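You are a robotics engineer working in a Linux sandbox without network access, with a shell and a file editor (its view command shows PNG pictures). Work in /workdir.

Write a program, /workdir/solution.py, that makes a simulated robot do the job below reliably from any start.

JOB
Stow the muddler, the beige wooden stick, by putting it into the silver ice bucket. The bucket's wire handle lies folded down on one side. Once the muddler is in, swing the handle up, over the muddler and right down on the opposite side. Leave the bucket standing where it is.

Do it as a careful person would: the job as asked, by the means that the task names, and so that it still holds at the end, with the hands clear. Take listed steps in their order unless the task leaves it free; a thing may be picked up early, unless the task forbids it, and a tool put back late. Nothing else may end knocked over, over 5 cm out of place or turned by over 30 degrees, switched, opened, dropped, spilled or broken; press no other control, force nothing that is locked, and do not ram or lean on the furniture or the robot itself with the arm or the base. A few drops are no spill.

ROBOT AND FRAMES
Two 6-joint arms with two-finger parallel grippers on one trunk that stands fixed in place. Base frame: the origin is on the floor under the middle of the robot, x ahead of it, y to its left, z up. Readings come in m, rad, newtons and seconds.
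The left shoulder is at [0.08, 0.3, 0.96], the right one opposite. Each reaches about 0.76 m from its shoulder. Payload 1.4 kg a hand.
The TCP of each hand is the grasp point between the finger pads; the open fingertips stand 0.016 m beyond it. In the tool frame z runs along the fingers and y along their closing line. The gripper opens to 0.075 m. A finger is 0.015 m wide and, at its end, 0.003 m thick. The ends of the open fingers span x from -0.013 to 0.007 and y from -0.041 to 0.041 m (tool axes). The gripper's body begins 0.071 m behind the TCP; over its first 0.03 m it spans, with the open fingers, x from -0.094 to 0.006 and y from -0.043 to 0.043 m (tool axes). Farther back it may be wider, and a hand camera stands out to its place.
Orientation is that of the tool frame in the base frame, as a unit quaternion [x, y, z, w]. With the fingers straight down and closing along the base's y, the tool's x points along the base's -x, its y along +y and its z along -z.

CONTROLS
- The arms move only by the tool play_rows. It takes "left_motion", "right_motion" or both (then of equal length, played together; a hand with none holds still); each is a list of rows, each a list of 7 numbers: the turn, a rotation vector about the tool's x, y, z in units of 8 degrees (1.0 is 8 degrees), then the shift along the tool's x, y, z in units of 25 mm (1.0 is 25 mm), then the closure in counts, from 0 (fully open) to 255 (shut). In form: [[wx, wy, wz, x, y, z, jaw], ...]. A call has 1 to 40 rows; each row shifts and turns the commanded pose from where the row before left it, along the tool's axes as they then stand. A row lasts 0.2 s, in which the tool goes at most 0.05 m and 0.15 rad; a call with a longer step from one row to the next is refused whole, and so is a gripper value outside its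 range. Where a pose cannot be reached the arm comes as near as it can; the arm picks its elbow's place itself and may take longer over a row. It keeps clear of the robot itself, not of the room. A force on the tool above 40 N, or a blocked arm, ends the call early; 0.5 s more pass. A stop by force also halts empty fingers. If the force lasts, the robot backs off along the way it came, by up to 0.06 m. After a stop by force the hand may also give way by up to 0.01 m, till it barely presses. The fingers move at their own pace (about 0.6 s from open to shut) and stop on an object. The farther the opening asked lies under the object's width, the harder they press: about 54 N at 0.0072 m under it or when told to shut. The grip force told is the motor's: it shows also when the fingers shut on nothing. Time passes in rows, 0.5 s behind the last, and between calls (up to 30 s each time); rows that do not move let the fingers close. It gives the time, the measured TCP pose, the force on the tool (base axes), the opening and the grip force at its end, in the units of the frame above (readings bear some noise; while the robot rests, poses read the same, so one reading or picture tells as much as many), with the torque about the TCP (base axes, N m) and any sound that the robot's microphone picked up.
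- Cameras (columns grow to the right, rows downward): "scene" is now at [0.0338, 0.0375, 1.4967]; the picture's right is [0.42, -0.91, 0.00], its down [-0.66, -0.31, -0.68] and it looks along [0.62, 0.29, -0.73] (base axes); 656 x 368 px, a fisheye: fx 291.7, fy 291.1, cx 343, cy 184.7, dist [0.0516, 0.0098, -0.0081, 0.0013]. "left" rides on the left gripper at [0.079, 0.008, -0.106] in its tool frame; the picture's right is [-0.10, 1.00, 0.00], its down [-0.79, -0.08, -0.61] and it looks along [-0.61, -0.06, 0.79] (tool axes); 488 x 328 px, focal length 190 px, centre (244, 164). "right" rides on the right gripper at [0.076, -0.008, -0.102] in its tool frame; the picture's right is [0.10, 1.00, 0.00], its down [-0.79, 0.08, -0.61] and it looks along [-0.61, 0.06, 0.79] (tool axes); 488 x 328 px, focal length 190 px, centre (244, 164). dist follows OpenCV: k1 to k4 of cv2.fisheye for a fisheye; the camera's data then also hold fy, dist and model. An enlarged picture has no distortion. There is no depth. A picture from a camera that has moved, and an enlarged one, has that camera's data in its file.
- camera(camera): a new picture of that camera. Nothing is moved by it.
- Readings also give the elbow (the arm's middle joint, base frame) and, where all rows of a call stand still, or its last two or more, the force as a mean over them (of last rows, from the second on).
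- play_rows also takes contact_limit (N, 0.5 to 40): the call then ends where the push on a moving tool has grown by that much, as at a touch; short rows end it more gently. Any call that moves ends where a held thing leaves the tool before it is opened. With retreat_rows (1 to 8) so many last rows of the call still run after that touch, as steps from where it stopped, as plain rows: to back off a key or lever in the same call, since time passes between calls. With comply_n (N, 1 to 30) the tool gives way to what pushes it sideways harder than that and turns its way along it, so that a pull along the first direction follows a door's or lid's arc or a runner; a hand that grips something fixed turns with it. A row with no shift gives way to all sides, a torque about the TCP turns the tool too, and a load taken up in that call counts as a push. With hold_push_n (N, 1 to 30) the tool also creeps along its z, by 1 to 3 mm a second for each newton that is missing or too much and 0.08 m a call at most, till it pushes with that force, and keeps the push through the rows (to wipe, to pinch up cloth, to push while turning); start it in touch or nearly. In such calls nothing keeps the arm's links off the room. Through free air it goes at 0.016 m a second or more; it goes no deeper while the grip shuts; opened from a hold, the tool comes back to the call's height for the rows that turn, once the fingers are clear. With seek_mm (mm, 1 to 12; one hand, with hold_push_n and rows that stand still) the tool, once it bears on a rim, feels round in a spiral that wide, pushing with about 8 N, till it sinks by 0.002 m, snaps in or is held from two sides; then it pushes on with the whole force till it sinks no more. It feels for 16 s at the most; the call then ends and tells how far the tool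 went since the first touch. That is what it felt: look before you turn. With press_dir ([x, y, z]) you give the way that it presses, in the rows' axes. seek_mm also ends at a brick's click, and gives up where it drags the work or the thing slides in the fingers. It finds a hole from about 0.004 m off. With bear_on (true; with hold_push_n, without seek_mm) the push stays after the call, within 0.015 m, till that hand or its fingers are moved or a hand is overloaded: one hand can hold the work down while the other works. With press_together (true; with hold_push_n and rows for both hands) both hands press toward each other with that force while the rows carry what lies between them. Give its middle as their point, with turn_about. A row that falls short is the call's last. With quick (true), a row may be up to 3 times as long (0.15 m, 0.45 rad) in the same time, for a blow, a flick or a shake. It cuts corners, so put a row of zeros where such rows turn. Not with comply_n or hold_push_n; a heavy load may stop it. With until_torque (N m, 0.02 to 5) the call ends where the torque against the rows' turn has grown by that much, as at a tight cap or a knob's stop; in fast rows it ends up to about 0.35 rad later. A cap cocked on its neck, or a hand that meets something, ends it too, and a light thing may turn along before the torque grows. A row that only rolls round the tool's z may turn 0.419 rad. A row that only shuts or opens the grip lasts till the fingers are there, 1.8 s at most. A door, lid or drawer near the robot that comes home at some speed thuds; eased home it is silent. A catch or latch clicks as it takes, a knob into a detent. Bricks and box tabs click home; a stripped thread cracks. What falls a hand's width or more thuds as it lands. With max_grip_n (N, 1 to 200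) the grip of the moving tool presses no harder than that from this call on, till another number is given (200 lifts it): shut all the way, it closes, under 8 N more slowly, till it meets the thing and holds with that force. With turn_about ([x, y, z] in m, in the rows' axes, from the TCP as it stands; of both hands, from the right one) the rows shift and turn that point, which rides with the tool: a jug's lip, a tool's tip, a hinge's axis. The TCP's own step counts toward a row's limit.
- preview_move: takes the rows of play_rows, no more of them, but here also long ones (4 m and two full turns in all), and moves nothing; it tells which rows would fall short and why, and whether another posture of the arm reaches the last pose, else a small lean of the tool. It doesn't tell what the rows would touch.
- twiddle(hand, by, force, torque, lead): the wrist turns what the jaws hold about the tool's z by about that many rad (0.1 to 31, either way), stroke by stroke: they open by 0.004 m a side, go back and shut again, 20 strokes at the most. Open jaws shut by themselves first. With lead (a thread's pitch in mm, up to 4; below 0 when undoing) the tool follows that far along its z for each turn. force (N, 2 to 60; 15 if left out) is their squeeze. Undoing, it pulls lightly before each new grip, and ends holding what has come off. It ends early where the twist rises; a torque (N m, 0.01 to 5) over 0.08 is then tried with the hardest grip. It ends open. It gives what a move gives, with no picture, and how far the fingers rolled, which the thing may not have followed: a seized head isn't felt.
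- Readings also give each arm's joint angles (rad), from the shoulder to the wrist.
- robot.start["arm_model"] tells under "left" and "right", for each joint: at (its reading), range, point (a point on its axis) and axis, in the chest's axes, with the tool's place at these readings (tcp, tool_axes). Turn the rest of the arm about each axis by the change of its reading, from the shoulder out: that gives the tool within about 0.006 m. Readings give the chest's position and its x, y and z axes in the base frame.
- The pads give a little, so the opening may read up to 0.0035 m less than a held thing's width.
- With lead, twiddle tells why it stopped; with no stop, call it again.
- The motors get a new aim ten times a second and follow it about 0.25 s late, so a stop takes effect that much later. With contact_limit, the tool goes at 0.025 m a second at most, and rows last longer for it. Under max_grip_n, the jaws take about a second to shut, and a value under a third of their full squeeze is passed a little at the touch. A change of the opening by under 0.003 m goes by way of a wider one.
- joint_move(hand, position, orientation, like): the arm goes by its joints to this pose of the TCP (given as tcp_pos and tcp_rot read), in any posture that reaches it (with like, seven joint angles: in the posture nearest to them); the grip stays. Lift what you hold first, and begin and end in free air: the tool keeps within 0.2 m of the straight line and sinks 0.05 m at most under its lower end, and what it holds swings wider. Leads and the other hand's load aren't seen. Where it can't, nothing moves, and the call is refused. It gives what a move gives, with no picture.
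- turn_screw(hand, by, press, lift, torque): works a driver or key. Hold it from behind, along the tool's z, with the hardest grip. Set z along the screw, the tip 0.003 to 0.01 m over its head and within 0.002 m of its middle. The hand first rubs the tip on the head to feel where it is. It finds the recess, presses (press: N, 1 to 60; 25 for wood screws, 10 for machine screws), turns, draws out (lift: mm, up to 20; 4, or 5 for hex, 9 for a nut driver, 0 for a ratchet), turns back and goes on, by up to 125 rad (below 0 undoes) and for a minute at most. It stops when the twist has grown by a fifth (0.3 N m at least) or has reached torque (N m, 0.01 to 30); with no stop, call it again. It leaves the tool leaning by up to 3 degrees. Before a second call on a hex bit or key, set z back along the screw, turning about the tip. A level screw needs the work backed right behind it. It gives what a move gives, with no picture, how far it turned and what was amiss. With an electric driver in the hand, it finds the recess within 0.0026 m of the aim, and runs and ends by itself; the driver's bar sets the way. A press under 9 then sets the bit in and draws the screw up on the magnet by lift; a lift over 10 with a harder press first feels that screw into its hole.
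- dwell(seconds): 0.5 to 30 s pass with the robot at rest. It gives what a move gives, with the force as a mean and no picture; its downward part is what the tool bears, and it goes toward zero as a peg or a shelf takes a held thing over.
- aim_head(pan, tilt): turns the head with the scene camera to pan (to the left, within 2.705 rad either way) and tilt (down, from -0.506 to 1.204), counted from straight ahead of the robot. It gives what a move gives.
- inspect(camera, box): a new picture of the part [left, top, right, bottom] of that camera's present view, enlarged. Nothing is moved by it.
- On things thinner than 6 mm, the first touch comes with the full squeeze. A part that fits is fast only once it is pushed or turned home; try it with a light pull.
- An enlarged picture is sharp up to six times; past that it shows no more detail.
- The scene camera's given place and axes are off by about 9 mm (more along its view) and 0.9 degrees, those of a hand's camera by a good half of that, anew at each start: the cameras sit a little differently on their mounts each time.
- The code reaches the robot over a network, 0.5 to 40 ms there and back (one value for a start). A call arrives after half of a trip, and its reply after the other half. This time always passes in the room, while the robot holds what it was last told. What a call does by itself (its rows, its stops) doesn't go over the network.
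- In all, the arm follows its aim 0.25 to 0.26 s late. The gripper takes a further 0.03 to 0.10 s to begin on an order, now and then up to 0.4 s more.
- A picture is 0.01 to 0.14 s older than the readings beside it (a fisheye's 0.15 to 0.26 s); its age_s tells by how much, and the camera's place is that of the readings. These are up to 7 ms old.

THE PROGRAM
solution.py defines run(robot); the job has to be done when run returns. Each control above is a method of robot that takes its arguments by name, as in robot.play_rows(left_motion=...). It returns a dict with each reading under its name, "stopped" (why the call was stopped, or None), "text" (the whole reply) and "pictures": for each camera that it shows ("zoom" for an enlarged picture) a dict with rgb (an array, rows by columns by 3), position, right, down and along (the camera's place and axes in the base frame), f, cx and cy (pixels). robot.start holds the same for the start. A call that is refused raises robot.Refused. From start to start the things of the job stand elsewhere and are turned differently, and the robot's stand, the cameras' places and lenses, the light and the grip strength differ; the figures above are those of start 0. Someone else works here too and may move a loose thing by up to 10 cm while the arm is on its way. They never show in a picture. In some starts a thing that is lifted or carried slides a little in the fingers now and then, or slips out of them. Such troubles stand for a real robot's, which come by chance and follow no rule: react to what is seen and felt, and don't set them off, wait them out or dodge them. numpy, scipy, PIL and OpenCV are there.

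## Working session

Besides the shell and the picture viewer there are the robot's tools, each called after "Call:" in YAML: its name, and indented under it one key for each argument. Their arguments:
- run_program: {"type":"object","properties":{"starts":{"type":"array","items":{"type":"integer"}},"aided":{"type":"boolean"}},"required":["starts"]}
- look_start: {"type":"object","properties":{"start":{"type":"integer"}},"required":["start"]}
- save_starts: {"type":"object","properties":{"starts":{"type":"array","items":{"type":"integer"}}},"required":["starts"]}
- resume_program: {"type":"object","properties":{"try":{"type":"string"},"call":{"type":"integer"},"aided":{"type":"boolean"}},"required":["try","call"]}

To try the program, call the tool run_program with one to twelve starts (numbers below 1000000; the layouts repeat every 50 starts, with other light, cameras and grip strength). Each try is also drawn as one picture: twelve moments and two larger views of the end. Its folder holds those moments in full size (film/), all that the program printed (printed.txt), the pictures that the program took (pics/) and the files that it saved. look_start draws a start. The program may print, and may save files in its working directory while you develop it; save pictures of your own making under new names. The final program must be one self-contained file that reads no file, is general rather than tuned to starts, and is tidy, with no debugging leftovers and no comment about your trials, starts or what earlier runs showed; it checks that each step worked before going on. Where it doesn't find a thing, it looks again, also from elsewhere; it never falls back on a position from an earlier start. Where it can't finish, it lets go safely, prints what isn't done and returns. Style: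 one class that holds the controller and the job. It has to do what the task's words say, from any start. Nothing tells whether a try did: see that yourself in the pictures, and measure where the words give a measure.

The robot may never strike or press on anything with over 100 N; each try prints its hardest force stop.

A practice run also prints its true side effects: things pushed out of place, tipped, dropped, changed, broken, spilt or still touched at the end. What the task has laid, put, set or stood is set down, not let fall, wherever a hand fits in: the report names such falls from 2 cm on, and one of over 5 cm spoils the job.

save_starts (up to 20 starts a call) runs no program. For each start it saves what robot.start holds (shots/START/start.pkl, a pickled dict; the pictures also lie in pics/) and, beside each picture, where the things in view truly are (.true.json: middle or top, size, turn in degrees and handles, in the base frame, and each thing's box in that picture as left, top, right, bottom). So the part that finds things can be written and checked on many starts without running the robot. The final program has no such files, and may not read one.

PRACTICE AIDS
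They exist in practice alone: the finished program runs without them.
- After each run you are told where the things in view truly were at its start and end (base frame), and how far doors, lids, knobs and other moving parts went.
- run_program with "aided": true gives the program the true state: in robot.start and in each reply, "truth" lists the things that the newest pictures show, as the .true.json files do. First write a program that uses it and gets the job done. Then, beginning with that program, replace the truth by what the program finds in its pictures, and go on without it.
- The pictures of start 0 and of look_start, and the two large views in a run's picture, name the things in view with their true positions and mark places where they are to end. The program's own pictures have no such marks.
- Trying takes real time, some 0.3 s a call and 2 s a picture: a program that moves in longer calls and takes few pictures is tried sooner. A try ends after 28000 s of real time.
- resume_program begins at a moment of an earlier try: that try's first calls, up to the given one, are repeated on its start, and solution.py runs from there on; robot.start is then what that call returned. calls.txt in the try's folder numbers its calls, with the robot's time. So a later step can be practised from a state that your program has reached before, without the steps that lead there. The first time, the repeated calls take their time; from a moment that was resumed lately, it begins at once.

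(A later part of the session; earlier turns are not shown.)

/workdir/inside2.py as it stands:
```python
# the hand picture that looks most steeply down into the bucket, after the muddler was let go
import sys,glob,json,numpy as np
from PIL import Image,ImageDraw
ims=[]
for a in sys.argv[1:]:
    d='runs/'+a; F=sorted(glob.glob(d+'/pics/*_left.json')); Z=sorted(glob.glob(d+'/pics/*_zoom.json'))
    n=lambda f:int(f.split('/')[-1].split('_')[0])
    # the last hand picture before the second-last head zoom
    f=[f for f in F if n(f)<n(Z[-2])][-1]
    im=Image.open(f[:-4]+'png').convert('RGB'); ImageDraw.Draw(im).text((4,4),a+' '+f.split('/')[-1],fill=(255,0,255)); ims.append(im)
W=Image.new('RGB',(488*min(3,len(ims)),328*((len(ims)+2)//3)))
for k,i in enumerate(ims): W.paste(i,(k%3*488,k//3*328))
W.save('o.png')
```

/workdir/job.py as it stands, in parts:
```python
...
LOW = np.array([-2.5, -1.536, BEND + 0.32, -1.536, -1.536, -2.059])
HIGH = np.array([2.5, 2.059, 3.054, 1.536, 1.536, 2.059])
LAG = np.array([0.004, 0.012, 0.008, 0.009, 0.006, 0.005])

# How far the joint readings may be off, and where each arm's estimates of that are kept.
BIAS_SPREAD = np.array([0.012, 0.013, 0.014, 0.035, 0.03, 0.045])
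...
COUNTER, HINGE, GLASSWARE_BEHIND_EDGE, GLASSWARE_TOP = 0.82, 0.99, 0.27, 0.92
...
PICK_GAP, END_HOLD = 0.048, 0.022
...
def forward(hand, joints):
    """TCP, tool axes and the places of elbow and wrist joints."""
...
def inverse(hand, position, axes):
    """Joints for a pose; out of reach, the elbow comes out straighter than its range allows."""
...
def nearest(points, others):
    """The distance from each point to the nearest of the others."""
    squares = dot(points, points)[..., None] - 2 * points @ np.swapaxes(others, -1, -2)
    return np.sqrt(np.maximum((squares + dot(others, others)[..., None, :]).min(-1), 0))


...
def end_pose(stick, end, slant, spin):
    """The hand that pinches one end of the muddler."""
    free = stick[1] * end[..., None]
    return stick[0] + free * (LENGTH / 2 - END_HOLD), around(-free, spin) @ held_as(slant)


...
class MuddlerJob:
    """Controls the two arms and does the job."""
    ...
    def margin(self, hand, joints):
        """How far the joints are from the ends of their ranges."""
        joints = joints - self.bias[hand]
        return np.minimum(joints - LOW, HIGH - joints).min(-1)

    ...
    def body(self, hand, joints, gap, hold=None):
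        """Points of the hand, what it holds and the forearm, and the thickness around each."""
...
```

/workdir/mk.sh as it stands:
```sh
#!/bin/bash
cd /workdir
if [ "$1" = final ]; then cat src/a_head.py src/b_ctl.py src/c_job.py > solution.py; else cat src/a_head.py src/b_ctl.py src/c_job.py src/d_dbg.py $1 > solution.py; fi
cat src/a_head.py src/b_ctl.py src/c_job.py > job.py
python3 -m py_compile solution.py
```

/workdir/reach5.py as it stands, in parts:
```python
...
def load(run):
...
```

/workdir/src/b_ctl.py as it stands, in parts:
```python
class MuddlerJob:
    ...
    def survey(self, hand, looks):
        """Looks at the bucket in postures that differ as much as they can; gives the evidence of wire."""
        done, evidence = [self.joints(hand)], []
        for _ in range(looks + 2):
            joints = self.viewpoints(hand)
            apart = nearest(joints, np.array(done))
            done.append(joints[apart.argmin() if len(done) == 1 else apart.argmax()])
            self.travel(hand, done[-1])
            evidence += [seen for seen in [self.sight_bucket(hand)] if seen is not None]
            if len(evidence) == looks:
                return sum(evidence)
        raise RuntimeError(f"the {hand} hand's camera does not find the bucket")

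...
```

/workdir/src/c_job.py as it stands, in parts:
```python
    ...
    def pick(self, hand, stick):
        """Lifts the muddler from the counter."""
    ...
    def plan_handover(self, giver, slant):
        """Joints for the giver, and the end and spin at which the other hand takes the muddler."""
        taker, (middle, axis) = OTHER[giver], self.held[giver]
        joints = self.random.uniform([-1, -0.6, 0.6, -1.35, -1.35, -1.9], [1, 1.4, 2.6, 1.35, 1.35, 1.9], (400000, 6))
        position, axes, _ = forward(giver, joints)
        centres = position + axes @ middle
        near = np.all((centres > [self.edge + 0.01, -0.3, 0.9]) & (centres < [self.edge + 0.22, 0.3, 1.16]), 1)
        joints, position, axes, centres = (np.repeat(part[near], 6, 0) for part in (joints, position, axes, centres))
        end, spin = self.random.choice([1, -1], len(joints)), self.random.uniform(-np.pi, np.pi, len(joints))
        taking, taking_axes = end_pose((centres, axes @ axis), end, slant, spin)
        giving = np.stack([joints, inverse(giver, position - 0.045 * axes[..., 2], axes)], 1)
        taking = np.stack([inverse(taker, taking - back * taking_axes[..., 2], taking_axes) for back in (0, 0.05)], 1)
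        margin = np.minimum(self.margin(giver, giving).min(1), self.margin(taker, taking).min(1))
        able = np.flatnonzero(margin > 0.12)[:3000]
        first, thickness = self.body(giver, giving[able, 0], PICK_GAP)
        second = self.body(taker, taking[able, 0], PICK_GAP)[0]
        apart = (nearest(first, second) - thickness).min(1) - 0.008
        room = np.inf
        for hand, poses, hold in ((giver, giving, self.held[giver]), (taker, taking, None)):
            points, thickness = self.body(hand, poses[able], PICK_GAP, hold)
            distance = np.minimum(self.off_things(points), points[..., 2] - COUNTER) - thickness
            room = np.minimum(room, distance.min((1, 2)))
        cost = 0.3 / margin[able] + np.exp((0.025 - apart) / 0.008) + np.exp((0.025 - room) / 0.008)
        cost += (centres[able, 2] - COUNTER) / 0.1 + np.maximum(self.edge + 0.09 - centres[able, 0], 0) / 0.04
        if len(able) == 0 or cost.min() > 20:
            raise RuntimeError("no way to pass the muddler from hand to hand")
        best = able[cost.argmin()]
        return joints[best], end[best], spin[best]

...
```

```bash
cd /workdir; cat > ho.py <<'E'
from job import *
import pickle,re,glob
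M=pickle.load(open('runs/065_start391/moves.pkl','rb'))
for m in M:
    if m['hand']=='left' and 48<m['n']<80: print(m['n'],m['aim'].round(2))
print(LOW.round(2),HIGH.round(2))
E
python3 -W ignore ho.py; sed -n '/> stow/,/> put_in/p' runs/065_start391/log.txt | grep -E "plan_handover|sight_stick|EXC" | sed -E "s/\('true', \(//; s/ +/ /g" | cut -c1-150 | tail -14; grep -l "cannot reach" runs/0[3-6]*/log.txt | wc -l; ls runs/0[3-6]*/log.txt | wc -l;  grep -h -o "EXC [a-z_]* RuntimeError('[^']*'" runs/0[4-6]*/log.txt | sort | uniq -c | sort -rn | head -20
```

```text
49 [-0.14  0.59  0.96  0.71 -0.81 -0.54]
51 [-0.07  0.51  0.99  0.81 -0.87 -0.47]
52 [ 0.34  0.36  1.32  1.18 -0.12  0.29]
56 [ 0.01  0.5   1.14  0.72 -0.89 -1.08]
58 [-0.07  0.81  0.56  1.05 -0.82 -1.04]
60 [ 0.    0.78  0.56  1.19 -0.86 -0.97]
61 [ 0.34  0.36  1.32  1.18 -0.12  0.29]
65 [ 0.18  0.47  1.16  1.   -0.99 -1.39]
67 [ 0.08  0.65  0.77  1.23 -0.88 -1.36]
69 [ 0.05  0.64  0.84  1.15 -0.85 -1.4 ]
78 [-0.3   0.2   0.99  1.03  0.14 -0.14]
[-2.5  -1.54  0.56 -1.54 -1.54 -2.06] [2.5  2.06 3.05 1.54 1.54 2.06]
 - sight_stick #47 ([ 0.5923 -0.0139 1.0466], [-0.1292 0.8208 0.5564]) [0.591, -0.02, 1.054], -89.0, 52), [1.0]) 0.2s
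 - sight_stick #50 ([ 0.5961 -0.0166 1.0561], [-0.0544 0.7904 0.6102]) [0.59, -0.021, 1.054], -89.0, 52), [0.91]) 0.4s
 EXC stow RuntimeError('the left arm cannot reach') 700
 - plan_handover #52 ([ 0.2192 0.6328 1.3114 -0.0194 1.1386 -0.8192], 1, -1.8176) 4.8s
 - sight_stick #54 ([0.5861 0.038 1.0688], [-0.1619 0.9123 0.3762]) [0.588, 0.031, 1.077], -88.0, 49), [0.98]) 0.2s
 - sight_stick #57 ([0.6016 0.0315 1.0801], [-0.1234 0.8901 0.4387]) [0.587, 0.031, 1.079], -88.0, 49), [0.9]) 0.4s
 - sight_stick #59 ([0.6019 0.0315 1.0793], [-0.0843 0.8934 0.4413]) [0.587, 0.032, 1.08], -88.0, 49), [0.88]) 0.3s
 EXC stow RuntimeError('the left arm cannot reach') 700
 - plan_handover #61 ([ 0.4218 0.5538 1.7509 -0.8666 0.7556 -1.0856], 1, -2.3786) 5.6s
 - sight_stick #63 ([0.5686 0.1046 1.0862], [-0.2355 0.9409 0.2435]) [0.561, 0.098, 1.097], -78.0, 22), [1.0]) 0.2s
 - sight_stick #66 ([0.5713 0.0961 1.0954], [-0.184 0.9201 0.3458]) [0.56, 0.098, 1.097], -78.0, 21), [0.94]) 0.3s
 - sight_stick #68 ([0.5696 0.0981 1.0964], [-0.1892 0.9168 0.3518]) [0.56, 0.098, 1.097], -78.0, 21), [0.91]) 0.2s
 - sight_stick #70 ([0.569 0.0988 1.097 ], [-0.1965 0.9127 0.3583]) [0.56, 0.098, 1.097], -78.0, 21), [0.87]) 0.2s
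 - sight_stick #76 ([0.5696 0.0971 1.0963], [-0.18 0.9225 0.3416]) [0.56, 0.098, 1.097], -78.0, 21), [0.99]) 0.3s
6
102
     43 EXC stow RuntimeError('the muddler lies out of reach'
     22 EXC stow RuntimeError('the muddler could not be picked up'
     12 EXC stow RuntimeError('the left arm cannot reach'
     10 EXC stow RuntimeError('a move of the right arm failed: the muddler slipped out of the fingers'
      6 EXC fold_over RuntimeError('the ice bucket is not to be seen'
      6 EXC fold_over RuntimeError('the handle is not between the fingers'
      4 EXC fold_over RuntimeError('harness'
      2 EXC stow RuntimeError('the right arm cannot reach'
      2 EXC stow RuntimeError('no free way for the left arm'
      2 EXC stow RuntimeError('harness 3'
      2 EXC stow RuntimeError('harness 2'
      2 EXC stow RuntimeError('harness 1'
      2 EXC fold_over RuntimeError('a move of the left arm failed: stopped in row 5 (left hand): the held thing left the tool; the commanded pose is now the measured one'
      1 EXC stow RuntimeError('a move of the right arm failed: stopped in row 7 (right hand): the arm was blocked (hand on something outside); the commanded pose is now the measured one'
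      1 EXC stow RuntimeError('a move of the left arm failed: out of reach'
      1 EXC fold_over RuntimeError('what the fingers hold is too thick for the handle'
      1 EXC draw_back RuntimeError('a move of the left arm failed: stopped in row 5 (left hand): the held thing left the tool; the commanded pose is now the measured one'
```

```bash
cd /workdir; cp job.py job_old.py; python3 - <<'E'
s=open('src/c_job.py').read()
s=s.replace('''        cost += (centres[able, 2] - COUNTER) / 0.1 + np.maximum(self.edge + 0.09 - centres[able, 0], 0) / 0.04
''','''        cost += (centres[able, 2] - COUNTER) / 0.1 + np.maximum(self.edge + 0.09 - centres[able, 0], 0) / 0.04
        cost += (np.maximum(SLACK_ELBOW - taking[able, 0, 2], 0) / 0.2)**2
''')
open('src/c_job.py','w').write(s)
s=open('src/a_head.py').read()
s=s.replace('''LAG = np.array([0.004, 0.012, 0.008, 0.009, 0.006, 0.005])
''','''LAG = np.array([0.004, 0.012, 0.008, 0.009, 0.006, 0.005])
SLACK_ELBOW = 1.15                                      # bent this far, it can reach some 5 cm farther
''')
open('src/a_head.py','w').write(s)
E
./mk.sh; cat > ho2.py <<'E'
import job,job_old,pickle,re,glob,numpy as np
from job import *
class R: 
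    start=pickle.load(open('shots/0/start.pkl','rb')); Refused=ValueError
C=[]
for f in sorted(glob.glob('runs/0[4-6]*/log.txt')):
    T=open(f).read()
    m=re.search(r"check_hold #\d+ None \(\[([^\]]*)\], \[([^\]]*)\]\).*\n.*< pick(?:.*\n){1,12}?.*> hand_over \(right, ([\d.]+)\)",T)
    b=re.findall(r"B \[([^\]]*)\]",T[:m.start()]) if m else None
    if m and b: C.append((f,np.fromstring(m[1],sep=' '),np.fromstring(m[2],sep=' '),float(m[3]),np.fromstring(b[-1],sep=' '),'left arm cannot reach' in T))
C=[c for c in C if c[5]][:5]+[c for c in C if not c[5]][::6]
for f,mid,ax,slant,b,bad in C:
    out=[]
    for mod in (job_old,job):
        j=mod.MuddlerJob(R); j.state[-2:]=b; j.edge=0.48 if b[0]<0.6 else 0.51; j.held['right']=(mid,ax)
        q,end,spin=j.plan_handover('right',slant); p,a,_=forward('right',q); st=(p+a@mid,a@ax)
        t=inverse('left',*end_pose(st,end,slant,spin))
        A,th=j.body('right',q,PICK_GAP); B=j.body('left',t,PICK_GAP)[0]
        out.append('elbow %.2f margin %.2f/%.2f apart %.3f z %.2f x %.2f'%(t[2],j.margin('right',q),j.margin('left',t),(nearest(A,B)-th).min(),st[0][2],st[0][0]-j.edge))
    print(f[5:-8],int(bad),' | '.join(out))
E
python3 -W ignore ho2.py
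```

```text
045_start72 1 elbow 1.75 margin 0.44/0.62 apart 0.056 z 1.06 x 0.12 | elbow 1.75 margin 0.44/0.62 apart 0.056 z 1.06 x 0.12
065_start391 1 elbow 1.02 margin 0.61/0.46 apart 0.131 z 1.08 x 0.10 | elbow 1.15 margin 0.39/0.59 apart 0.133 z 1.10 x 0.15
042_start41 0 elbow 1.65 margin 0.50/1.03 apart 0.084 z 1.06 x 0.13 | elbow 1.65 margin 0.50/1.03 apart 0.084 z 1.06 x 0.13
043_start35 0 elbow 1.10 margin 0.50/0.54 apart 0.090 z 1.06 x 0.11 | elbow 1.30 margin 0.50/0.74 apart 0.089 z 1.06 x 0.11
043_start61 0 elbow 1.34 margin 0.50/0.64 apart 0.085 z 1.06 x 0.16 | elbow 1.34 margin 0.50/0.64 apart 0.085 z 1.06 x 0.16
046_start42 0 elbow 0.95 margin 0.38/0.35 apart 0.058 z 0.93 x 0.09 | elbow 1.35 margin 0.60/0.57 apart 0.059 z 0.97 x 0.08
049_start47 0 elbow 1.16 margin 0.85/0.52 apart 0.057 z 1.07 x 0.09 | elbow 1.16 margin 0.85/0.52 apart 0.057 z 1.07 x 0.09
058_start324 0 elbow 1.07 margin 0.58/0.51 apart 0.059 z 1.06 x 0.09 | elbow 1.07 margin 0.58/0.51 apart 0.059 z 1.06 x 0.09
```

```bash
cd /workdir; ./mk.sh final; awk 'length>120' solution.py | wc -l; grep -c -E "truth|pickle|open\(" solution.py; cp solution.py final_v9.py; rm -rf src_v9; cp -r src src_v9; python3 inside2.py 061_start366 061_start384
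```

```text
0
0
```

View /workdir/o.png

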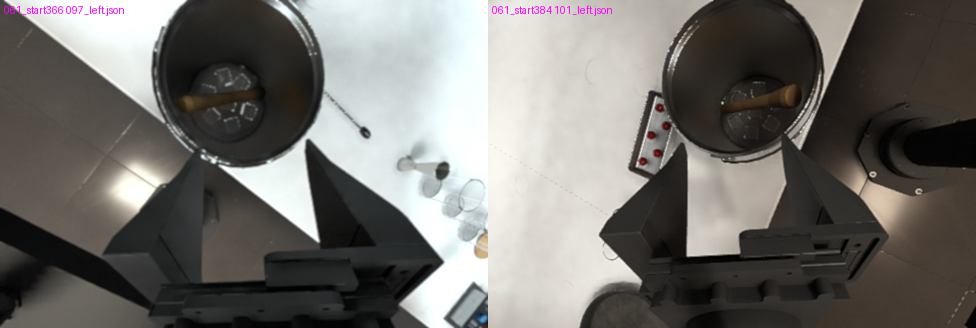

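Call:
run_program:
  starts: [400,403,407,410,415,419,425,429,431,436,441,448]

```text
start 400: the program ran to its end; ended at 246 s after 94 calls; force stops 0; side effects: none; picture: runs/066_start400/film.png
truly, at the start (base frame, m): muddler middle [0.555, -0.191, 0.834], turned 97.0 degrees; ice bucket middle [0.579, 0.13, 0.915], turned -50.0 degrees; ice bucket handle middle [0.53, 0.09, 0.987], turned to 93.0 degrees (shut 93.0, open -93.0); jigger middle [0.78, -0.285, 0.864], turned -90.0 degrees; top tool unit drawer middle [0.73, -0.172, 0.692], slid to 0.0 (shut 0.0, open 0.475); garnish dish middle [0.795, 0.28, 0.835], turned -88.0 degrees; tumbler middle [0.795, -0.4, 0.866], turned -90.0 degrees; cocktail cherry middle [0.811, 0.35, 0.833], turned -90.0 degrees; bar spoon middle [0.755, -0.014, 0.824], turned -88.0 degrees
truly, at the end (base frame, m): muddler middle [0.576, 0.126, 0.903], turned 167.0 degrees; ice bucket middle [0.579, 0.131, 0.915], turned -49.0 degrees; ice bucket handle middle [0.626, 0.173, 0.987], turned to -93.0 degrees (shut 93.0, open -93.0); tumbler middle [0.795, -0.4, 0.866], turned -90.0 degrees; shot glass middle [0.785, 0.48, 0.85], turned -90.0 degrees; jigger middle [0.78, -0.285, 0.864], turned -90.0 degrees; cocktail cherry middle [0.779, 0.316, 0.833], turned -40.0 degrees; shot glass middle [0.785, 0.56, 0.85], turned -90.0 degrees; tumbler middle [0.807, -0.52, 0.866], turned -90.0 degrees; cocktail cherry middle [0.811, 0.35, 0.833], turned -90.0 degrees; garnish dish middle [0.795, 0.28, 0.835], turned -88.0 degrees
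truly, parts that move: ice bucket handle turns from 93 (shut) to -93 (open) degrees: 93 at the start, -93 to 93 on the way, -93 at the end; top tool unit drawer slides from 0 (shut) to 475 (open) mm: 0 at the start, 0 to 0 on the way, 0 at the end; second tool unit drawer slides from 0 (shut) to 475 (open) mm: 0 at the start, 0 to 0 on the way, 0 at the end
Done: the muddler is in the bucket and the handle lies on the other side.

start 403: the program ran to its end; ended at 284 s after 110 calls; force stops 0; side effects: none; picture: runs/066_start403/film.png
truly, at the start (base frame, m): muddler middle [0.612, -0.294, 0.834], turned 143.0 degrees; ice bucket middle [0.585, 0.082, 0.915], turned -31.0 degrees; ice bucket handle middle [0.551, 0.028, 0.987], turned to 93.0 degrees (shut 93.0, open -93.0); jigger middle [0.78, -0.285, 0.864], turned -90.0 degrees; garnish dish middle [0.795, 0.28, 0.835], turned -88.0 degrees; top tool unit drawer middle [0.73, -0.172, 0.692], slid to 0.0 (shut 0.0, open 0.475); bar spoon middle [0.755, -0.086, 0.824], turned -88.0 degrees; tumbler middle [0.795, -0.4, 0.866], turned -90.0 degrees; cocktail cherry middle [0.811, 0.35, 0.833], turned -90.0 degrees; shot glass middle [0.785, 0.48, 0.85], turned -90.0 degrees
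truly, at the end (base frame, m): muddler middle [0.584, 0.082, 0.905], turned 0.0 degrees; ice bucket middle [0.588, 0.085, 0.915], turned -31.0 degrees; ice bucket handle middle [0.621, 0.141, 0.987], turned to -93.0 degrees (shut 93.0, open -93.0); shot glass middle [0.785, 0.48, 0.85], turned -90.0 degrees; tumbler middle [0.795, -0.4, 0.866], turned -90.0 degrees; cocktail cherry middle [0.779, 0.316, 0.833], turned -40.0 degrees; shot glass middle [0.785, 0.56, 0.85], turned -90.0 degrees; jigger middle [0.78, -0.285, 0.864], turned -90.0 degrees; tumbler middle [0.807, -0.52, 0.866], turned -90.0 degrees; cocktail cherry middle [0.811, 0.35, 0.833], turned -90.0 degrees; cocktail cherry middle [0.779, 0.248, 0.833], turned 60.0 degrees; garnish dish middle [0.795, 0.28, 0.835], turned -88.0 degrees; cocktail cherry middle [0.811, 0.282, 0.833], turned 10.0 degrees; tumbler middle [0.795, -0.64, 0.866], turned -90.0 degrees
truly, parts that move: ice bucket handle turns from 93 (shut) to -93 (open) degrees: 93 at the start, -93 to 93 on the way, -93 at the end; top tool unit drawer slides from 0 (shut) to 475 (open) mm: 0 at the start, 0 to 0 on the way, 0 at the end; second tool unit drawer slides from 0 (shut) to 475 (open) mm: 0 at the start, 0 to 0 on the way, 0 at the end
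Done: the muddler is in the bucket and the handle lies on the other side.

start 407: the program ran to its end; ended at 328 s after 115 calls; force stops 0; side effects: none; picture: runs/066_start407/film.png
truly, at the start (base frame, m): muddler middle [0.634, -0.367, 0.834], turned -145.0 degrees; ice bucket middle [0.579, -0.057, 0.915], turned -156.0 degrees; ice bucket handle middle [0.554, 0.002, 0.987], turned to 93.0 degrees (shut 93.0, open -93.0); garnish dish middle [0.795, 0.23, 0.835], turned -88.0 degrees; shot glass middle [0.785, 0.43, 0.85], turned -90.0 degrees; shot glass middle [0.785, 0.51, 0.85], turned -90.0 degrees
truly, at the end (base frame, m): muddler middle [0.573, -0.058, 0.903], turned -57.0 degrees; ice bucket middle [0.579, -0.061, 0.915], turned -155.0 degrees; ice bucket handle middle [0.608, -0.118, 0.987], turned to -93.0 degrees (shut 93.0, open -93.0); jigger middle [0.78, -0.335, 0.864], turned -90.0 degrees; shot glass middle [0.785, 0.43, 0.85], turned -90.0 degrees; tumbler middle [0.795, -0.45, 0.866], turned -90.0 degrees; shot glass middle [0.785, 0.51, 0.85], turned -90.0 degrees; tumbler middle [0.807, -0.57, 0.866], turned -90.0 degrees; bar spoon middle [0.755, -0.142, 0.824], turned -88.0 degrees; garnish dish middle [0.795, 0.23, 0.835], turned -88.0 degrees
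truly, parts that move: ice bucket handle turns from 93 (shut) to -93 (open) degrees: 93 at the start, -93 to 93 on the way, -93 at the end; top tool unit drawer slides from 0 (shut) to 475 (open) mm: 0 at the start, 0 to 0 on the way, 0 at the end; second tool unit drawer slides from 0 (shut) to 475 (open) mm: 0 at the start, 0 to 0 on the way, 0 at the end
Done: the muddler is in the bucket and the handle lies on the other side.

start 410: the program ran to its end; ended at 250 s after 96 calls; force stops 0; side effects: none; picture: runs/066_start410/film.png
truly, at the start (base frame, m): muddler middle [0.589, -0.2, 0.834], turned 7.0 degrees; ice bucket middle [0.581, 0.099, 0.915], turned -44.0 degrees; ice bucket handle middle [0.536, 0.054, 0.987], turned to 93.0 degrees (shut 93.0, open -93.0); jigger middle [0.78, -0.335, 0.864], turned -90.0 degrees; top tool unit drawer middle [0.73, -0.222, 0.692], slid to 0.0 (shut 0.0, open 0.475); garnish dish middle [0.795, 0.23, 0.835], turned -88.0 degrees; shot glass middle [0.785, 0.43, 0.85], turned -90.0 degrees; tumbler middle [0.795, -0.45, 0.866], turned -90.0 degrees; bar spoon middle [0.755, -0.033, 0.824], turned -88.0 degrees; cocktail cherry middle [0.811, 0.164, 0.833], turned 110.0 degrees; shot glass middle [0.785, 0.51, 0.85], turned -90.0 degrees
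truly, at the end (base frame, m): muddler middle [0.577, 0.096, 0.902], turned 173.0 degrees; ice bucket middle [0.581, 0.101, 0.915], turned -43.0 degrees; ice bucket handle middle [0.623, 0.149, 0.987], turned to -93.0 degrees (shut 93.0, open -93.0); jigger middle [0.78, -0.335, 0.864], turned -90.0 degrees; ice cube middle [0.549, 0.13, 0.836], turned 144.0 degrees; tumbler middle [0.795, -0.45, 0.866], turned -90.0 degrees; ice cube middle [0.59, 0.143, 0.836], turned 84.0 degrees; shot glass middle [0.785, 0.43, 0.85], turned -90.0 degrees; shot glass middle [0.785, 0.51, 0.85], turned -90.0 degrees; ice cube middle [0.54, 0.088, 0.836], turned -156.0 degrees; ice cube middle [0.581, 0.101, 0.836], turned -36.0 degrees; ice cube middle [0.619, 0.119, 0.836], turned 23.0 degrees; tumbler middle [0.807, -0.57, 0.866], turned -90.0 degrees; cocktail cherry middle [0.779, 0.266, 0.833], turned -40.0 degrees; cocktail cherry middle [0.811, 0.3, 0.833], turned -90.0 degrees; ice cube middle [0.571, 0.059, 0.836], turned -96.0 degrees
truly, parts that move: ice bucket handle turns from 93 (shut) to -93 (open) degrees: 93 at the start, -93 to 93 on the way, -93 at the end; top tool unit drawer slides from 0 (shut) to 475 (open) mm: 0 at the start, 0 to 0 on the way, 0 at the end; second tool unit drawer slides from 0 (shut) to 475 (open) mm: 0 at the start, 0 to 0 on the way, 0 at the end; third tool unit drawer slides from 0 (shut) to 475 (open) mm: 0 at the start, 0 to 0 on the way, 0 at the end
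Done: the muddler is in the bucket and the handle lies on the other side.

start 415: the program ran to its end; ended at 359 s after 139 calls; force stops 0; side effects: none; picture: runs/066_start415/film.png
truly, at the start (base frame, m): muddler middle [0.668, -0.171, 0.834], turned -125.0 degrees; ice bucket middle [0.607, 0.146, 0.915], turned 175.0 degrees; ice bucket handle middle [0.614, 0.209, 0.987], turned to 93.0 degrees (shut 93.0, open -93.0); jigger middle [0.83, -0.235, 0.864], turned -90.0 degrees
truly, at the end (base frame, m): ice bucket middle [0.608, 0.141, 0.915], turned 173.0 degrees; ice bucket handle middle [0.601, 0.077, 0.987], turned to -93.0 degrees (shut 93.0, open -93.0); cocktail cherry middle [0.829, 0.366, 0.833], turned -40.0 degrees; shot glass middle [0.835, 0.53, 0.85], turned -90.0 degrees; tumbler middle [0.845, -0.35, 0.866], turned -90.0 degrees; tumbler middle [0.857, -0.47, 0.866], turned -90.0 degrees
truly, parts that move: ice bucket handle turns from 93 (shut) to -93 (open) degrees: 93 at the start, -93 to 93 on the way, -93 at the end; top tool unit drawer slides from 0 (shut) to 475 (open) mm: 0 at the start, 0 to 0 on the way, 0 at the end; second tool unit drawer slides from 0 (shut) to 475 (open) mm: 0 at the start, 0 to 0 on the way, 0 at the end; third tool unit drawer slides from 0 (shut) to 475 (open) mm: 0 at the start, 0 to 0 on the way, 0 at the end
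Done: the muddler is in the bucket and the handle lies on the other side.

start 419: the program ran to its end; ended at 399 s after 144 calls; force stops 0; side effects: none; picture: runs/066_start419/film.png
truly, at the start (base frame, m): muddler middle [0.551, -0.026, 0.834], turned 124.0 degrees; ice bucket middle [0.579, 0.211, 0.915], turned -118.0 degrees; ice bucket handle middle [0.523, 0.242, 0.987], turned to 93.0 degrees (shut 93.0, open -93.0); jigger middle [0.78, -0.235, 0.864], turned -90.0 degrees; tumbler middle [0.795, -0.35, 0.866], turned -90.0 degrees; garnish dish middle [0.795, 0.33, 0.835], turned -88.0 degrees; top tool unit drawer middle [0.73, -0.122, 0.692], slid to 0.0 (shut 0.0, open 0.475); bar spoon middle [0.755, -0.019, 0.824], turned -88.0 degrees; tumbler middle [0.807, -0.47, 0.866], turned -90.0 degrees
truly, at the end (base frame, m): ice bucket middle [0.579, 0.211, 0.915], turned -118.0 degrees; ice bucket handle middle [0.636, 0.181, 0.987], turned to -93.0 degrees (shut 93.0, open -93.0); tumbler middle [0.795, -0.35, 0.866], turned -90.0 degrees; shot glass middle [0.785, 0.53, 0.85], turned -90.0 degrees; tumbler middle [0.807, -0.47, 0.866], turned -90.0 degrees; garnish dish middle [0.795, 0.33, 0.835], turned -88.0 degrees; cocktail cherry middle [0.811, 0.4, 0.833], turned -90.0 degrees; jigger middle [0.78, -0.235, 0.864], turned -90.0 degrees; cocktail cherry middle [0.811, 0.332, 0.833], turned 10.0 degrees; tumbler middle [0.795, -0.59, 0.866], turned -90.0 degrees; shot glass middle [0.785, 0.61, 0.85], turned -90.0 degrees
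truly, parts that move: ice bucket handle turns from 93 (shut) to -93 (open) degrees: 93 at the start, -93 to 93 on the way, -93 at the end; top tool unit drawer slides from 0 (shut) to 475 (open) mm: 0 at the start, 0 to 0 on the way, 0 at the end; second tool unit drawer slides from 0 (shut) to 475 (open) mm: 0 at the start, 0 to 0 on the way, 0 at the end
Done: the muddler is in the bucket and the handle lies on the other side.

start 425: the program ran to its end; ended at 270 s after 100 calls; force stops 0; side effects: none; picture: runs/066_start425/film.png
truly, at the start (base frame, m): muddler middle [0.669, -0.195, 0.834], turned 91.0 degrees; ice bucket middle [0.639, 0.148, 0.915], turned -14.0 degrees; ice bucket handle middle [0.623, 0.086, 0.987], turned to 93.0 degrees (shut 93.0, open -93.0); jigger middle [0.83, -0.285, 0.864], turned -90.0 degrees; top tool unit drawer middle [0.78, -0.172, 0.692], slid to 0.0 (shut 0.0, open 0.475)
truly, at the end (base frame, m): muddler middle [0.634, 0.148, 0.902], turned 143.0 degrees; ice bucket middle [0.639, 0.151, 0.915], turned -13.0 degrees; ice bucket handle middle [0.653, 0.213, 0.987], turned to -93.0 degrees (shut 93.0, open -93.0); shot glass middle [0.835, 0.48, 0.85], turned -90.0 degrees; shot glass middle [0.835, 0.56, 0.85], turned -90.0 degrees; tumbler middle [0.845, -0.4, 0.866], turned -90.0 degrees
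truly, parts that move: ice bucket handle turns from 93 (shut) to -93 (open) degrees: 93 at the start, -93 to 93 on the way, -93 at the end; top tool unit drawer slides from 0 (shut) to 475 (open) mm: 0 at the start, 0 to 0 on the way, 0 at the end; second tool unit drawer slides from 0 (shut) to 475 (open) mm: 0 at the start, 0 to 0 on the way, 0 at the end; third tool unit drawer slides from 0 (shut) to 475 (open) mm: 0 at the start, 0 to 0 on the way, 0 at the end
Done: the muddler is in the bucket and the handle lies on the other side.

start 429: the program ran to its end; ended at 269 s after 99 calls; force stops 0; side effects: none; picture: runs/066_start429/film.png
truly, at the start (base frame, m): muddler middle [0.663, -0.137, 0.834], turned 83.0 degrees; ice bucket middle [0.593, 0.101, 0.915], turned 11.0 degrees; ice bucket handle middle [0.604, 0.038, 0.987], turned to 93.0 degrees (shut 93.0, open -93.0); jigger middle [0.78, -0.285, 0.864], turned -90.0 degrees; garnish dish middle [0.795, 0.28, 0.835], turned -88.0 degrees; top tool unit drawer middle [0.73, -0.172, 0.692], slid to 0.0 (shut 0.0, open 0.475); tumbler middle [0.795, -0.4, 0.866], turned -90.0 degrees
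truly, at the end (base frame, m): muddler middle [0.589, 0.11, 0.902], turned 162.0 degrees; ice bucket middle [0.591, 0.111, 0.915], turned 13.0 degrees; ice bucket handle middle [0.576, 0.173, 0.987], turned to -93.0 degrees (shut 93.0, open -93.0); ice cube middle [0.562, 0.144, 0.836], turned 140.0 degrees; ice cube middle [0.604, 0.155, 0.836], turned 80.0 degrees; tumbler middle [0.795, -0.4, 0.866], turned -90.0 degrees; shot glass middle [0.785, 0.48, 0.85], turned -90.0 degrees; ice cube middle [0.55, 0.103, 0.836], turned -161.0 degrees; jigger middle [0.78, -0.285, 0.864], turned -90.0 degrees; ice cube middle [0.592, 0.113, 0.836], turned 20.0 degrees; ice cube middle [0.63, 0.131, 0.836], turned 16.0 degrees; cocktail cherry middle [0.779, 0.316, 0.833], turned -40.0 degrees; shot glass middle [0.785, 0.56, 0.85], turned -90.0 degrees; tumbler middle [0.807, -0.52, 0.866], turned -90.0 degrees; cocktail cherry middle [0.811, 0.35, 0.833], turned -90.0 degrees; ice cube middle [0.579, 0.071, 0.836], turned -100.0 degrees
truly, parts that move: ice bucket handle turns from 93 (shut) to -93 (open) degrees: 93 at the start, -93 to 93 on the way, -93 at the end; top tool unit drawer slides from 0 (shut) to 475 (open) mm: 0 at the start, 0 to 0 on the way, 0 at the end; second tool unit drawer slides from 0 (shut) to 475 (open) mm: 0 at the start, 0 to 0 on the way, 0 at the end; third tool unit drawer slides from 0 (shut) to 475 (open) mm: 0 at the start, 0 to 0 on the way, 0 at the end
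Done: the muddler is in the bucket and the handle lies on the other side.

start 431: the program ran to its end; ended at 296 s after 110 calls; force stops 0; side effects: none; picture: runs/066_start431/film.png
truly, at the start (base frame, m): muddler middle [0.732, -0.173, 0.834], turned -108.0 degrees; ice bucket middle [0.652, 0.087, 0.915], turned 62.0 degrees; top tool unit drawer middle [0.78, -0.222, 0.692], slid to 0.0 (shut 0.0, open 0.475); jigger middle [0.83, -0.335, 0.864], turned -90.0 degrees
truly, at the end (base frame, m): muddler middle [0.642, 0.087, 0.903], turned -18.0 degrees; ice bucket middle [0.649, 0.088, 0.915], turned 64.0 degrees; ice bucket handle middle [0.591, 0.116, 0.987], turned to -93.0 degrees (shut 93.0, open -93.0); ice cube middle [0.625, 0.124, 0.836], turned 131.0 degrees; ice cube middle [0.668, 0.127, 0.836], turned 71.0 degrees; ice cube middle [0.605, 0.086, 0.836], turned -169.0 degrees; shot glass middle [0.835, 0.43, 0.85], turned -90.0 degrees; ice cube middle [0.648, 0.088, 0.836], turned 71.0 degrees; shot glass middle [0.835, 0.51, 0.85], turned -90.0 degrees; ice cube middle [0.689, 0.1, 0.836], turned 9.0 degrees; jigger middle [0.83, -0.335, 0.864], turned -90.0 degrees; tumbler middle [0.845, -0.45, 0.866], turned -90.0 degrees; ice cube middle [0.629, 0.05, 0.836], turned -109.0 degrees; cocktail cherry middle [0.829, 0.266, 0.833], turned -40.0 degrees
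truly, parts that move: top tool unit drawer slides from 0 (shut) to 475 (open) mm: 0 at the start, 0 to 0 on the way, 0 at the end; ice bucket handle turns from 93 (shut) to -93 (open) degrees: 93 at the start, -93 to 93 on the way, -93 at the end; second tool unit drawer slides from 0 (shut) to 475 (open) mm: 0 at the start, 0 to 0 on the way, 0 at the end; third tool unit drawer slides from 0 (shut) to 475 (open) mm: 0 at the start, 0 to 0 on the way, 0 at the end
Done: the muddler is in the bucket and the handle lies on the other side.

start 436: the program ran to its end; ended at 259 s after 101 calls; force stops 0; side effects: none; picture: runs/066_start436/film.png
truly, at the start (base frame, m): muddler middle [0.582, -0.158, 0.834], turned -152.0 degrees; ice bucket middle [0.598, 0.142, 0.915], turned -88.0 degrees; ice bucket handle middle [0.534, 0.141, 0.987], turned to 93.0 degrees (shut 93.0, open -93.0); jigger middle [0.78, -0.285, 0.864], turned -90.0 degrees; garnish dish middle [0.795, 0.28, 0.835], turned -88.0 degrees; top tool unit drawer middle [0.73, -0.172, 0.692], slid to 0.0 (shut 0.0, open 0.475); tumbler middle [0.795, -0.4, 0.866], turned -90.0 degrees; shot glass middle [0.785, 0.48, 0.85], turned -90.0 degrees
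truly, at the end (base frame, m): ice bucket middle [0.6, 0.142, 0.915], turned -88.0 degrees; ice bucket handle middle [0.664, 0.145, 0.987], turned to -93.0 degrees (shut 93.0, open -93.0); shot glass middle [0.785, 0.48, 0.85], turned -90.0 degrees; cocktail cherry middle [0.779, 0.316, 0.833], turned -40.0 degrees; tumbler middle [0.795, -0.4, 0.866], turned -90.0 degrees; shot glass middle [0.785, 0.56, 0.85], turned -90.0 degrees; cocktail cherry middle [0.811, 0.35, 0.833], turned -90.0 degrees; jigger middle [0.78, -0.285, 0.864], turned -90.0 degrees; garnish dish middle [0.795, 0.28, 0.835], turned -88.0 degrees; tumbler middle [0.807, -0.52, 0.866], turned -90.0 degrees; cocktail cherry middle [0.811, 0.282, 0.833], turned 10.0 degrees; tumbler middle [0.795, -0.64, 0.866], turned -90.0 degrees
truly, parts that move: ice bucket handle turns from 93 (shut) to -93 (open) degrees: 93 at the start, -93 to 93 on the way, -93 at the end; top tool unit drawer slides from 0 (shut) to 475 (open) mm: 0 at the start, 0 to 0 on the way, 0 at the end; second tool unit drawer slides from 0 (shut) to 475 (open) mm: 0 at the start, 0 to 0 on the way, 0 at the end
Done: the muddler is in the bucket and the handle lies on the other side.

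start 441: the program ran to its end; ended at 260 s after 99 calls; force stops 0; side effects: none; picture: runs/066_start441/film.png
truly, at the start (base frame, m): muddler middle [0.692, -0.154, 0.834], turned -166.0 degrees; ice bucket middle [0.617, 0.168, 0.915], turned -96.0 degrees; ice bucket handle middle [0.554, 0.176, 0.987], turned to 93.0 degrees (shut 93.0, open -93.0); jigger middle [0.78, -0.235, 0.864], turned -90.0 degrees; tumbler middle [0.795, -0.35, 0.866], turned -90.0 degrees; garnish dish middle [0.795, 0.33, 0.835], turned -88.0 degrees; top tool unit drawer middle [0.73, -0.122, 0.692], slid to 0.0 (shut 0.0, open 0.475); tumbler middle [0.807, -0.47, 0.866], turned -90.0 degrees
truly, at the end (base frame, m): ice bucket middle [0.621, 0.168, 0.915], turned -97.0 degrees; ice bucket handle middle [0.684, 0.162, 0.987], turned to -93.0 degrees (shut 93.0, open -93.0); cocktail cherry middle [0.779, 0.366, 0.833], turned -40.0 degrees; shot glass middle [0.785, 0.53, 0.85], turned -90.0 degrees; tumbler middle [0.795, -0.35, 0.866], turned -90.0 degrees; tumbler middle [0.807, -0.47, 0.866], turned -90.0 degrees; garnish dish middle [0.795, 0.33, 0.835], turned -88.0 degrees; cocktail cherry middle [0.811, 0.4, 0.833], turned -90.0 degrees; tumbler middle [0.795, -0.59, 0.866], turned -90.0 degrees; jigger middle [0.78, -0.235, 0.864], turned -90.0 degrees; shot glass middle [0.785, 0.61, 0.85], turned -90.0 degrees
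truly, parts that move: ice bucket handle turns from 93 (shut) to -93 (open) degrees: 93 at the start, -93 to 93 on the way, -93 at the end; top tool unit drawer slides from 0 (shut) to 475 (open) mm: 0 at the start, 0 to 0 on the way, 0 at the end; second tool unit drawer slides from 0 (shut) to 475 (open) mm: 0 at the start, 0 to 0 on the way, 0 at the end; third tool unit drawer slides from 0 (shut) to 475 (open) mm: 0 at the start, 0 to 0 on the way, 0 at the end
Done: the muddler is in the bucket and the handle lies on the other side.

start 448: the program ran to its end; ended at 295 s after 104 calls; force stops 0; side effects: none; picture: runs/066_start448/film.png
truly, at the start (base frame, m): muddler middle [0.568, -0.086, 0.834], turned -41.0 degrees; ice bucket middle [0.592, 0.181, 0.915], turned -76.0 degrees; ice bucket handle middle [0.53, 0.166, 0.987], turned to 93.0 degrees (shut 93.0, open -93.0); jigger middle [0.78, -0.285, 0.864], turned -90.0 degrees; garnish dish middle [0.795, 0.28, 0.835], turned -88.0 degrees; top tool unit drawer middle [0.73, -0.172, 0.692], slid to 0.0 (shut 0.0, open 0.475); tumbler middle [0.795, -0.4, 0.866], turned -90.0 degrees; cocktail cherry middle [0.811, 0.282, 0.833], turned 10.0 degrees; shot glass middle [0.785, 0.48, 0.85], turned -90.0 degrees; bar spoon middle [0.755, -0.016, 0.824], turned -88.0 degrees
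truly, at the end (base frame, m): muddler middle [0.594, 0.179, 0.902], turned -166.0 degrees; ice bucket middle [0.596, 0.182, 0.915], turned -76.0 degrees; ice bucket handle middle [0.658, 0.198, 0.987], turned to -93.0 degrees (shut 93.0, open -93.0); shot glass middle [0.785, 0.48, 0.85], turned -90.0 degrees; tumbler middle [0.795, -0.4, 0.866], turned -90.0 degrees; shot glass middle [0.785, 0.56, 0.85], turned -90.0 degrees; jigger middle [0.78, -0.285, 0.864], turned -90.0 degrees; tumbler middle [0.807, -0.52, 0.866], turned -90.0 degrees; cocktail cherry middle [0.811, 0.35, 0.833], turned -90.0 degrees; garnish dish middle [0.795, 0.28, 0.835], turned -88.0 degrees; cocktail cherry middle [0.811, 0.282, 0.833], turned 10.0 degrees; tumbler middle [0.795, -0.64, 0.866], turned -90.0 degrees
truly, parts that move: ice bucket handle turns from 93 (shut) to -93 (open) degrees: 93 at the start, -93 to 93 on the way, -93 at the end; top tool unit drawer slides from 0 (shut) to 475 (open) mm: 0 at the start, 0 to 0 on the way, 0 at the end; second tool unit drawer slides from 0 (shut) to 475 (open) mm: 0 at the start, 0 to 0 on the way, 0 at the end
Done: the muddler is in the bucket and the handle lies on the other side.
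```

```bash
cd /workdir; python3 inside2.py 066_start415 066_start419 066_start436 066_start441; python3 - <<'E'
from PIL import Image
i=Image.open('/workdir/o.png'); i.resize((i.width*2//3,i.height*2//3)).save('/workdir/o.png')
E
cat > story.py <<'E'
# the order of pictures in a try: s = scene, z = zoom, l / r = hand cameras
import sys,glob
for d in sorted(glob.glob('runs/%s_start*'%sys.argv[1])):
    print(d[5:],''.join(f.split('_')[-1][0] for f in sorted(glob.glob(d+'/pics/*.png')))[3:])
E
python3 story.py 066
```

```text
066_start400 lzrzszlllrrrszrrrrrlllllllllllszlllsz
066_start403 lzrzrzszlllrrrszrszrrrrrlllllllllllszlllsz
066_start407 lzrzszlllrrrszrszrrrrrlllllllllllllszlllsz
066_start410 lzrzszlllrrrszrrrrrlllllllllllszrrrsz
066_start415 lzrzszlllrrrszrrrrszrrrrrllllllllllllllllllllszlllsz
066_start419 lzrzszlllrrrszrrrrszrrrrrlllllllllllllllllllllszlllsz
066_start425 lzrzszlllrrrszrrrrrlllllllllllszlllsz
066_start429 lzrzszlllrrrszrrrrrlllllllllllszrrrsz
066_start431 lzrzszlllrrrszrrrrrrlllllllllllszrrszsz
066_start436 lzrzszlllrrrszrrrrrrlllllllllllszlllsz
066_start441 lzrzszlllrrrszrrrrrlllllllllllszlllsz
066_start448 lzrzszlllrrrszrrrrrrlllllllllllszlllsz
```

View /workdir/o.png

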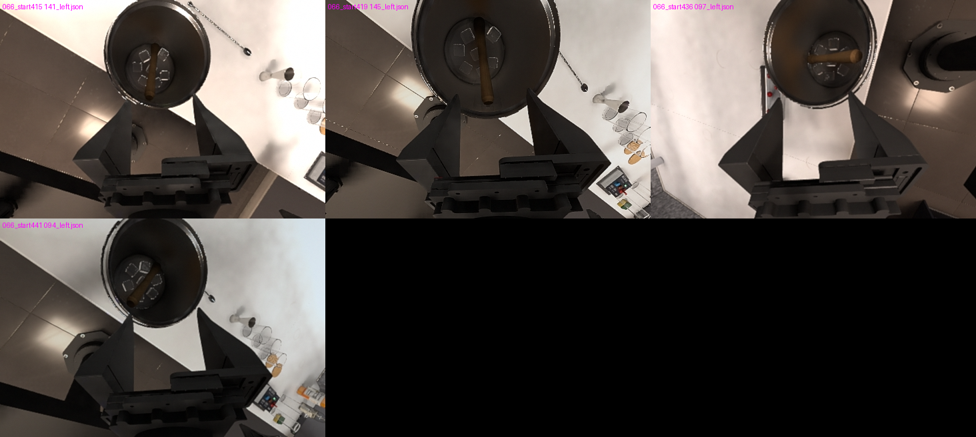

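View /workdir/runs/066_start419/film.png

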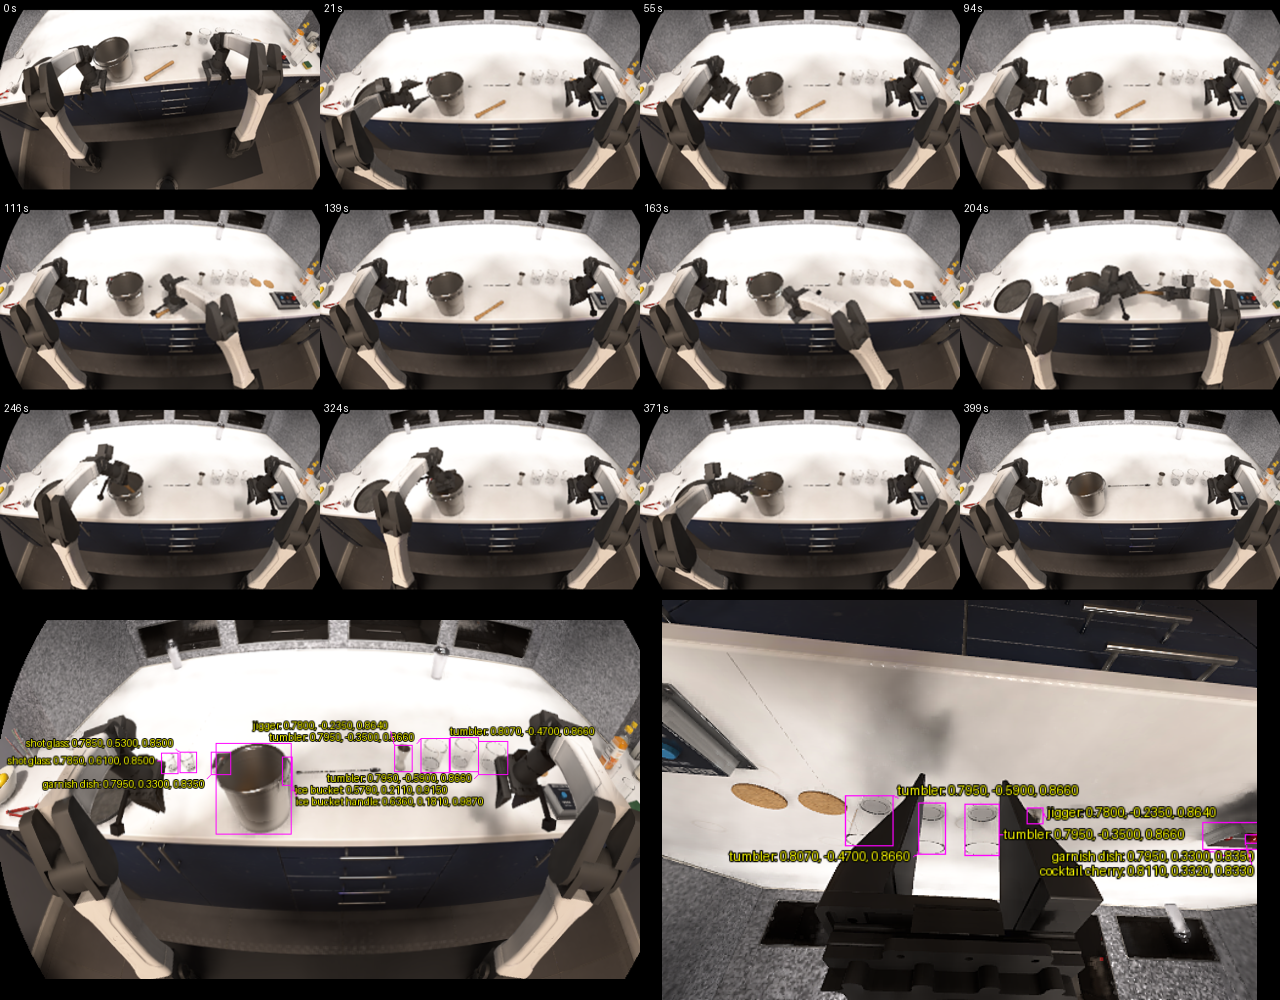

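```bash
cd /workdir; python3 - <<'E'
import glob
from PIL import Image,ImageDraw
W=Image.new('RGB',(5*244,4*164))
for r,(a,n0) in enumerate((('066_start415',18),('066_start419',18),('066_start403',20),('066_start407',18))):
    F=sorted(glob.glob('runs/%s/pics/*.png'%a))
    z=[i for i,f in enumerate(F) if f.endswith('zoom.png')]
    k=[i for i in z if i>12][0]; nxt=[i for i in z if i>k][0]
    sel=[F[k]]+[f for f in F[k+1:nxt] if 'right' in f][-3:]+[F[nxt]]
    for c,f in enumerate(sel):
        im=Image.open(f).convert('RGB').resize((244,164)); ImageDraw.Draw(im).text((2,2),a[-3:]+' '+f.split('/')[-1],fill=(255,0,255)); W.paste(im,(c*244,r*164))
W.save('o.png')
E
for s in 415 419; do sed -n 27,50p runs/066_start$s/calls.txt | sed 's/ s play_rows/p/; s/ s camera/c/' | tr '\n' ';'; echo; done
```

```text
27 81.4 s aim_head;28 81.4c;29 81.4 s inspect;30 83.5p;31 88.0p;32 88.1c;33 92.3p;34 92.3c;35 95.4p;36 95.4c;37 97.2p;38 101.0p;39 102.7p;40 105.6p;41 105.6c;42 113.8p;43 114.9p;44 115.6 s joint_move;45 116.7p;46 122.1p;47 122.8 s joint_move;48 123.8 s aim_head;49 123.8c;50 123.8 s inspect;
27 85.9c;28 94.5p;29 95.5 s aim_head;30 95.5c;31 95.5 s inspect;32 97.2p;33 104.5p;34 104.5c;35 107.5p;36 107.5c;37 110.6p;38 110.6c;39 112.9p;40 116.6p;41 118.3p;42 121.4p;43 121.4c;44 129.0p;45 130.1p;46 130.8 s joint_move;47 131.9p;48 139.1p;49 139.8 s joint_move;50 140.8 s aim_head;
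```

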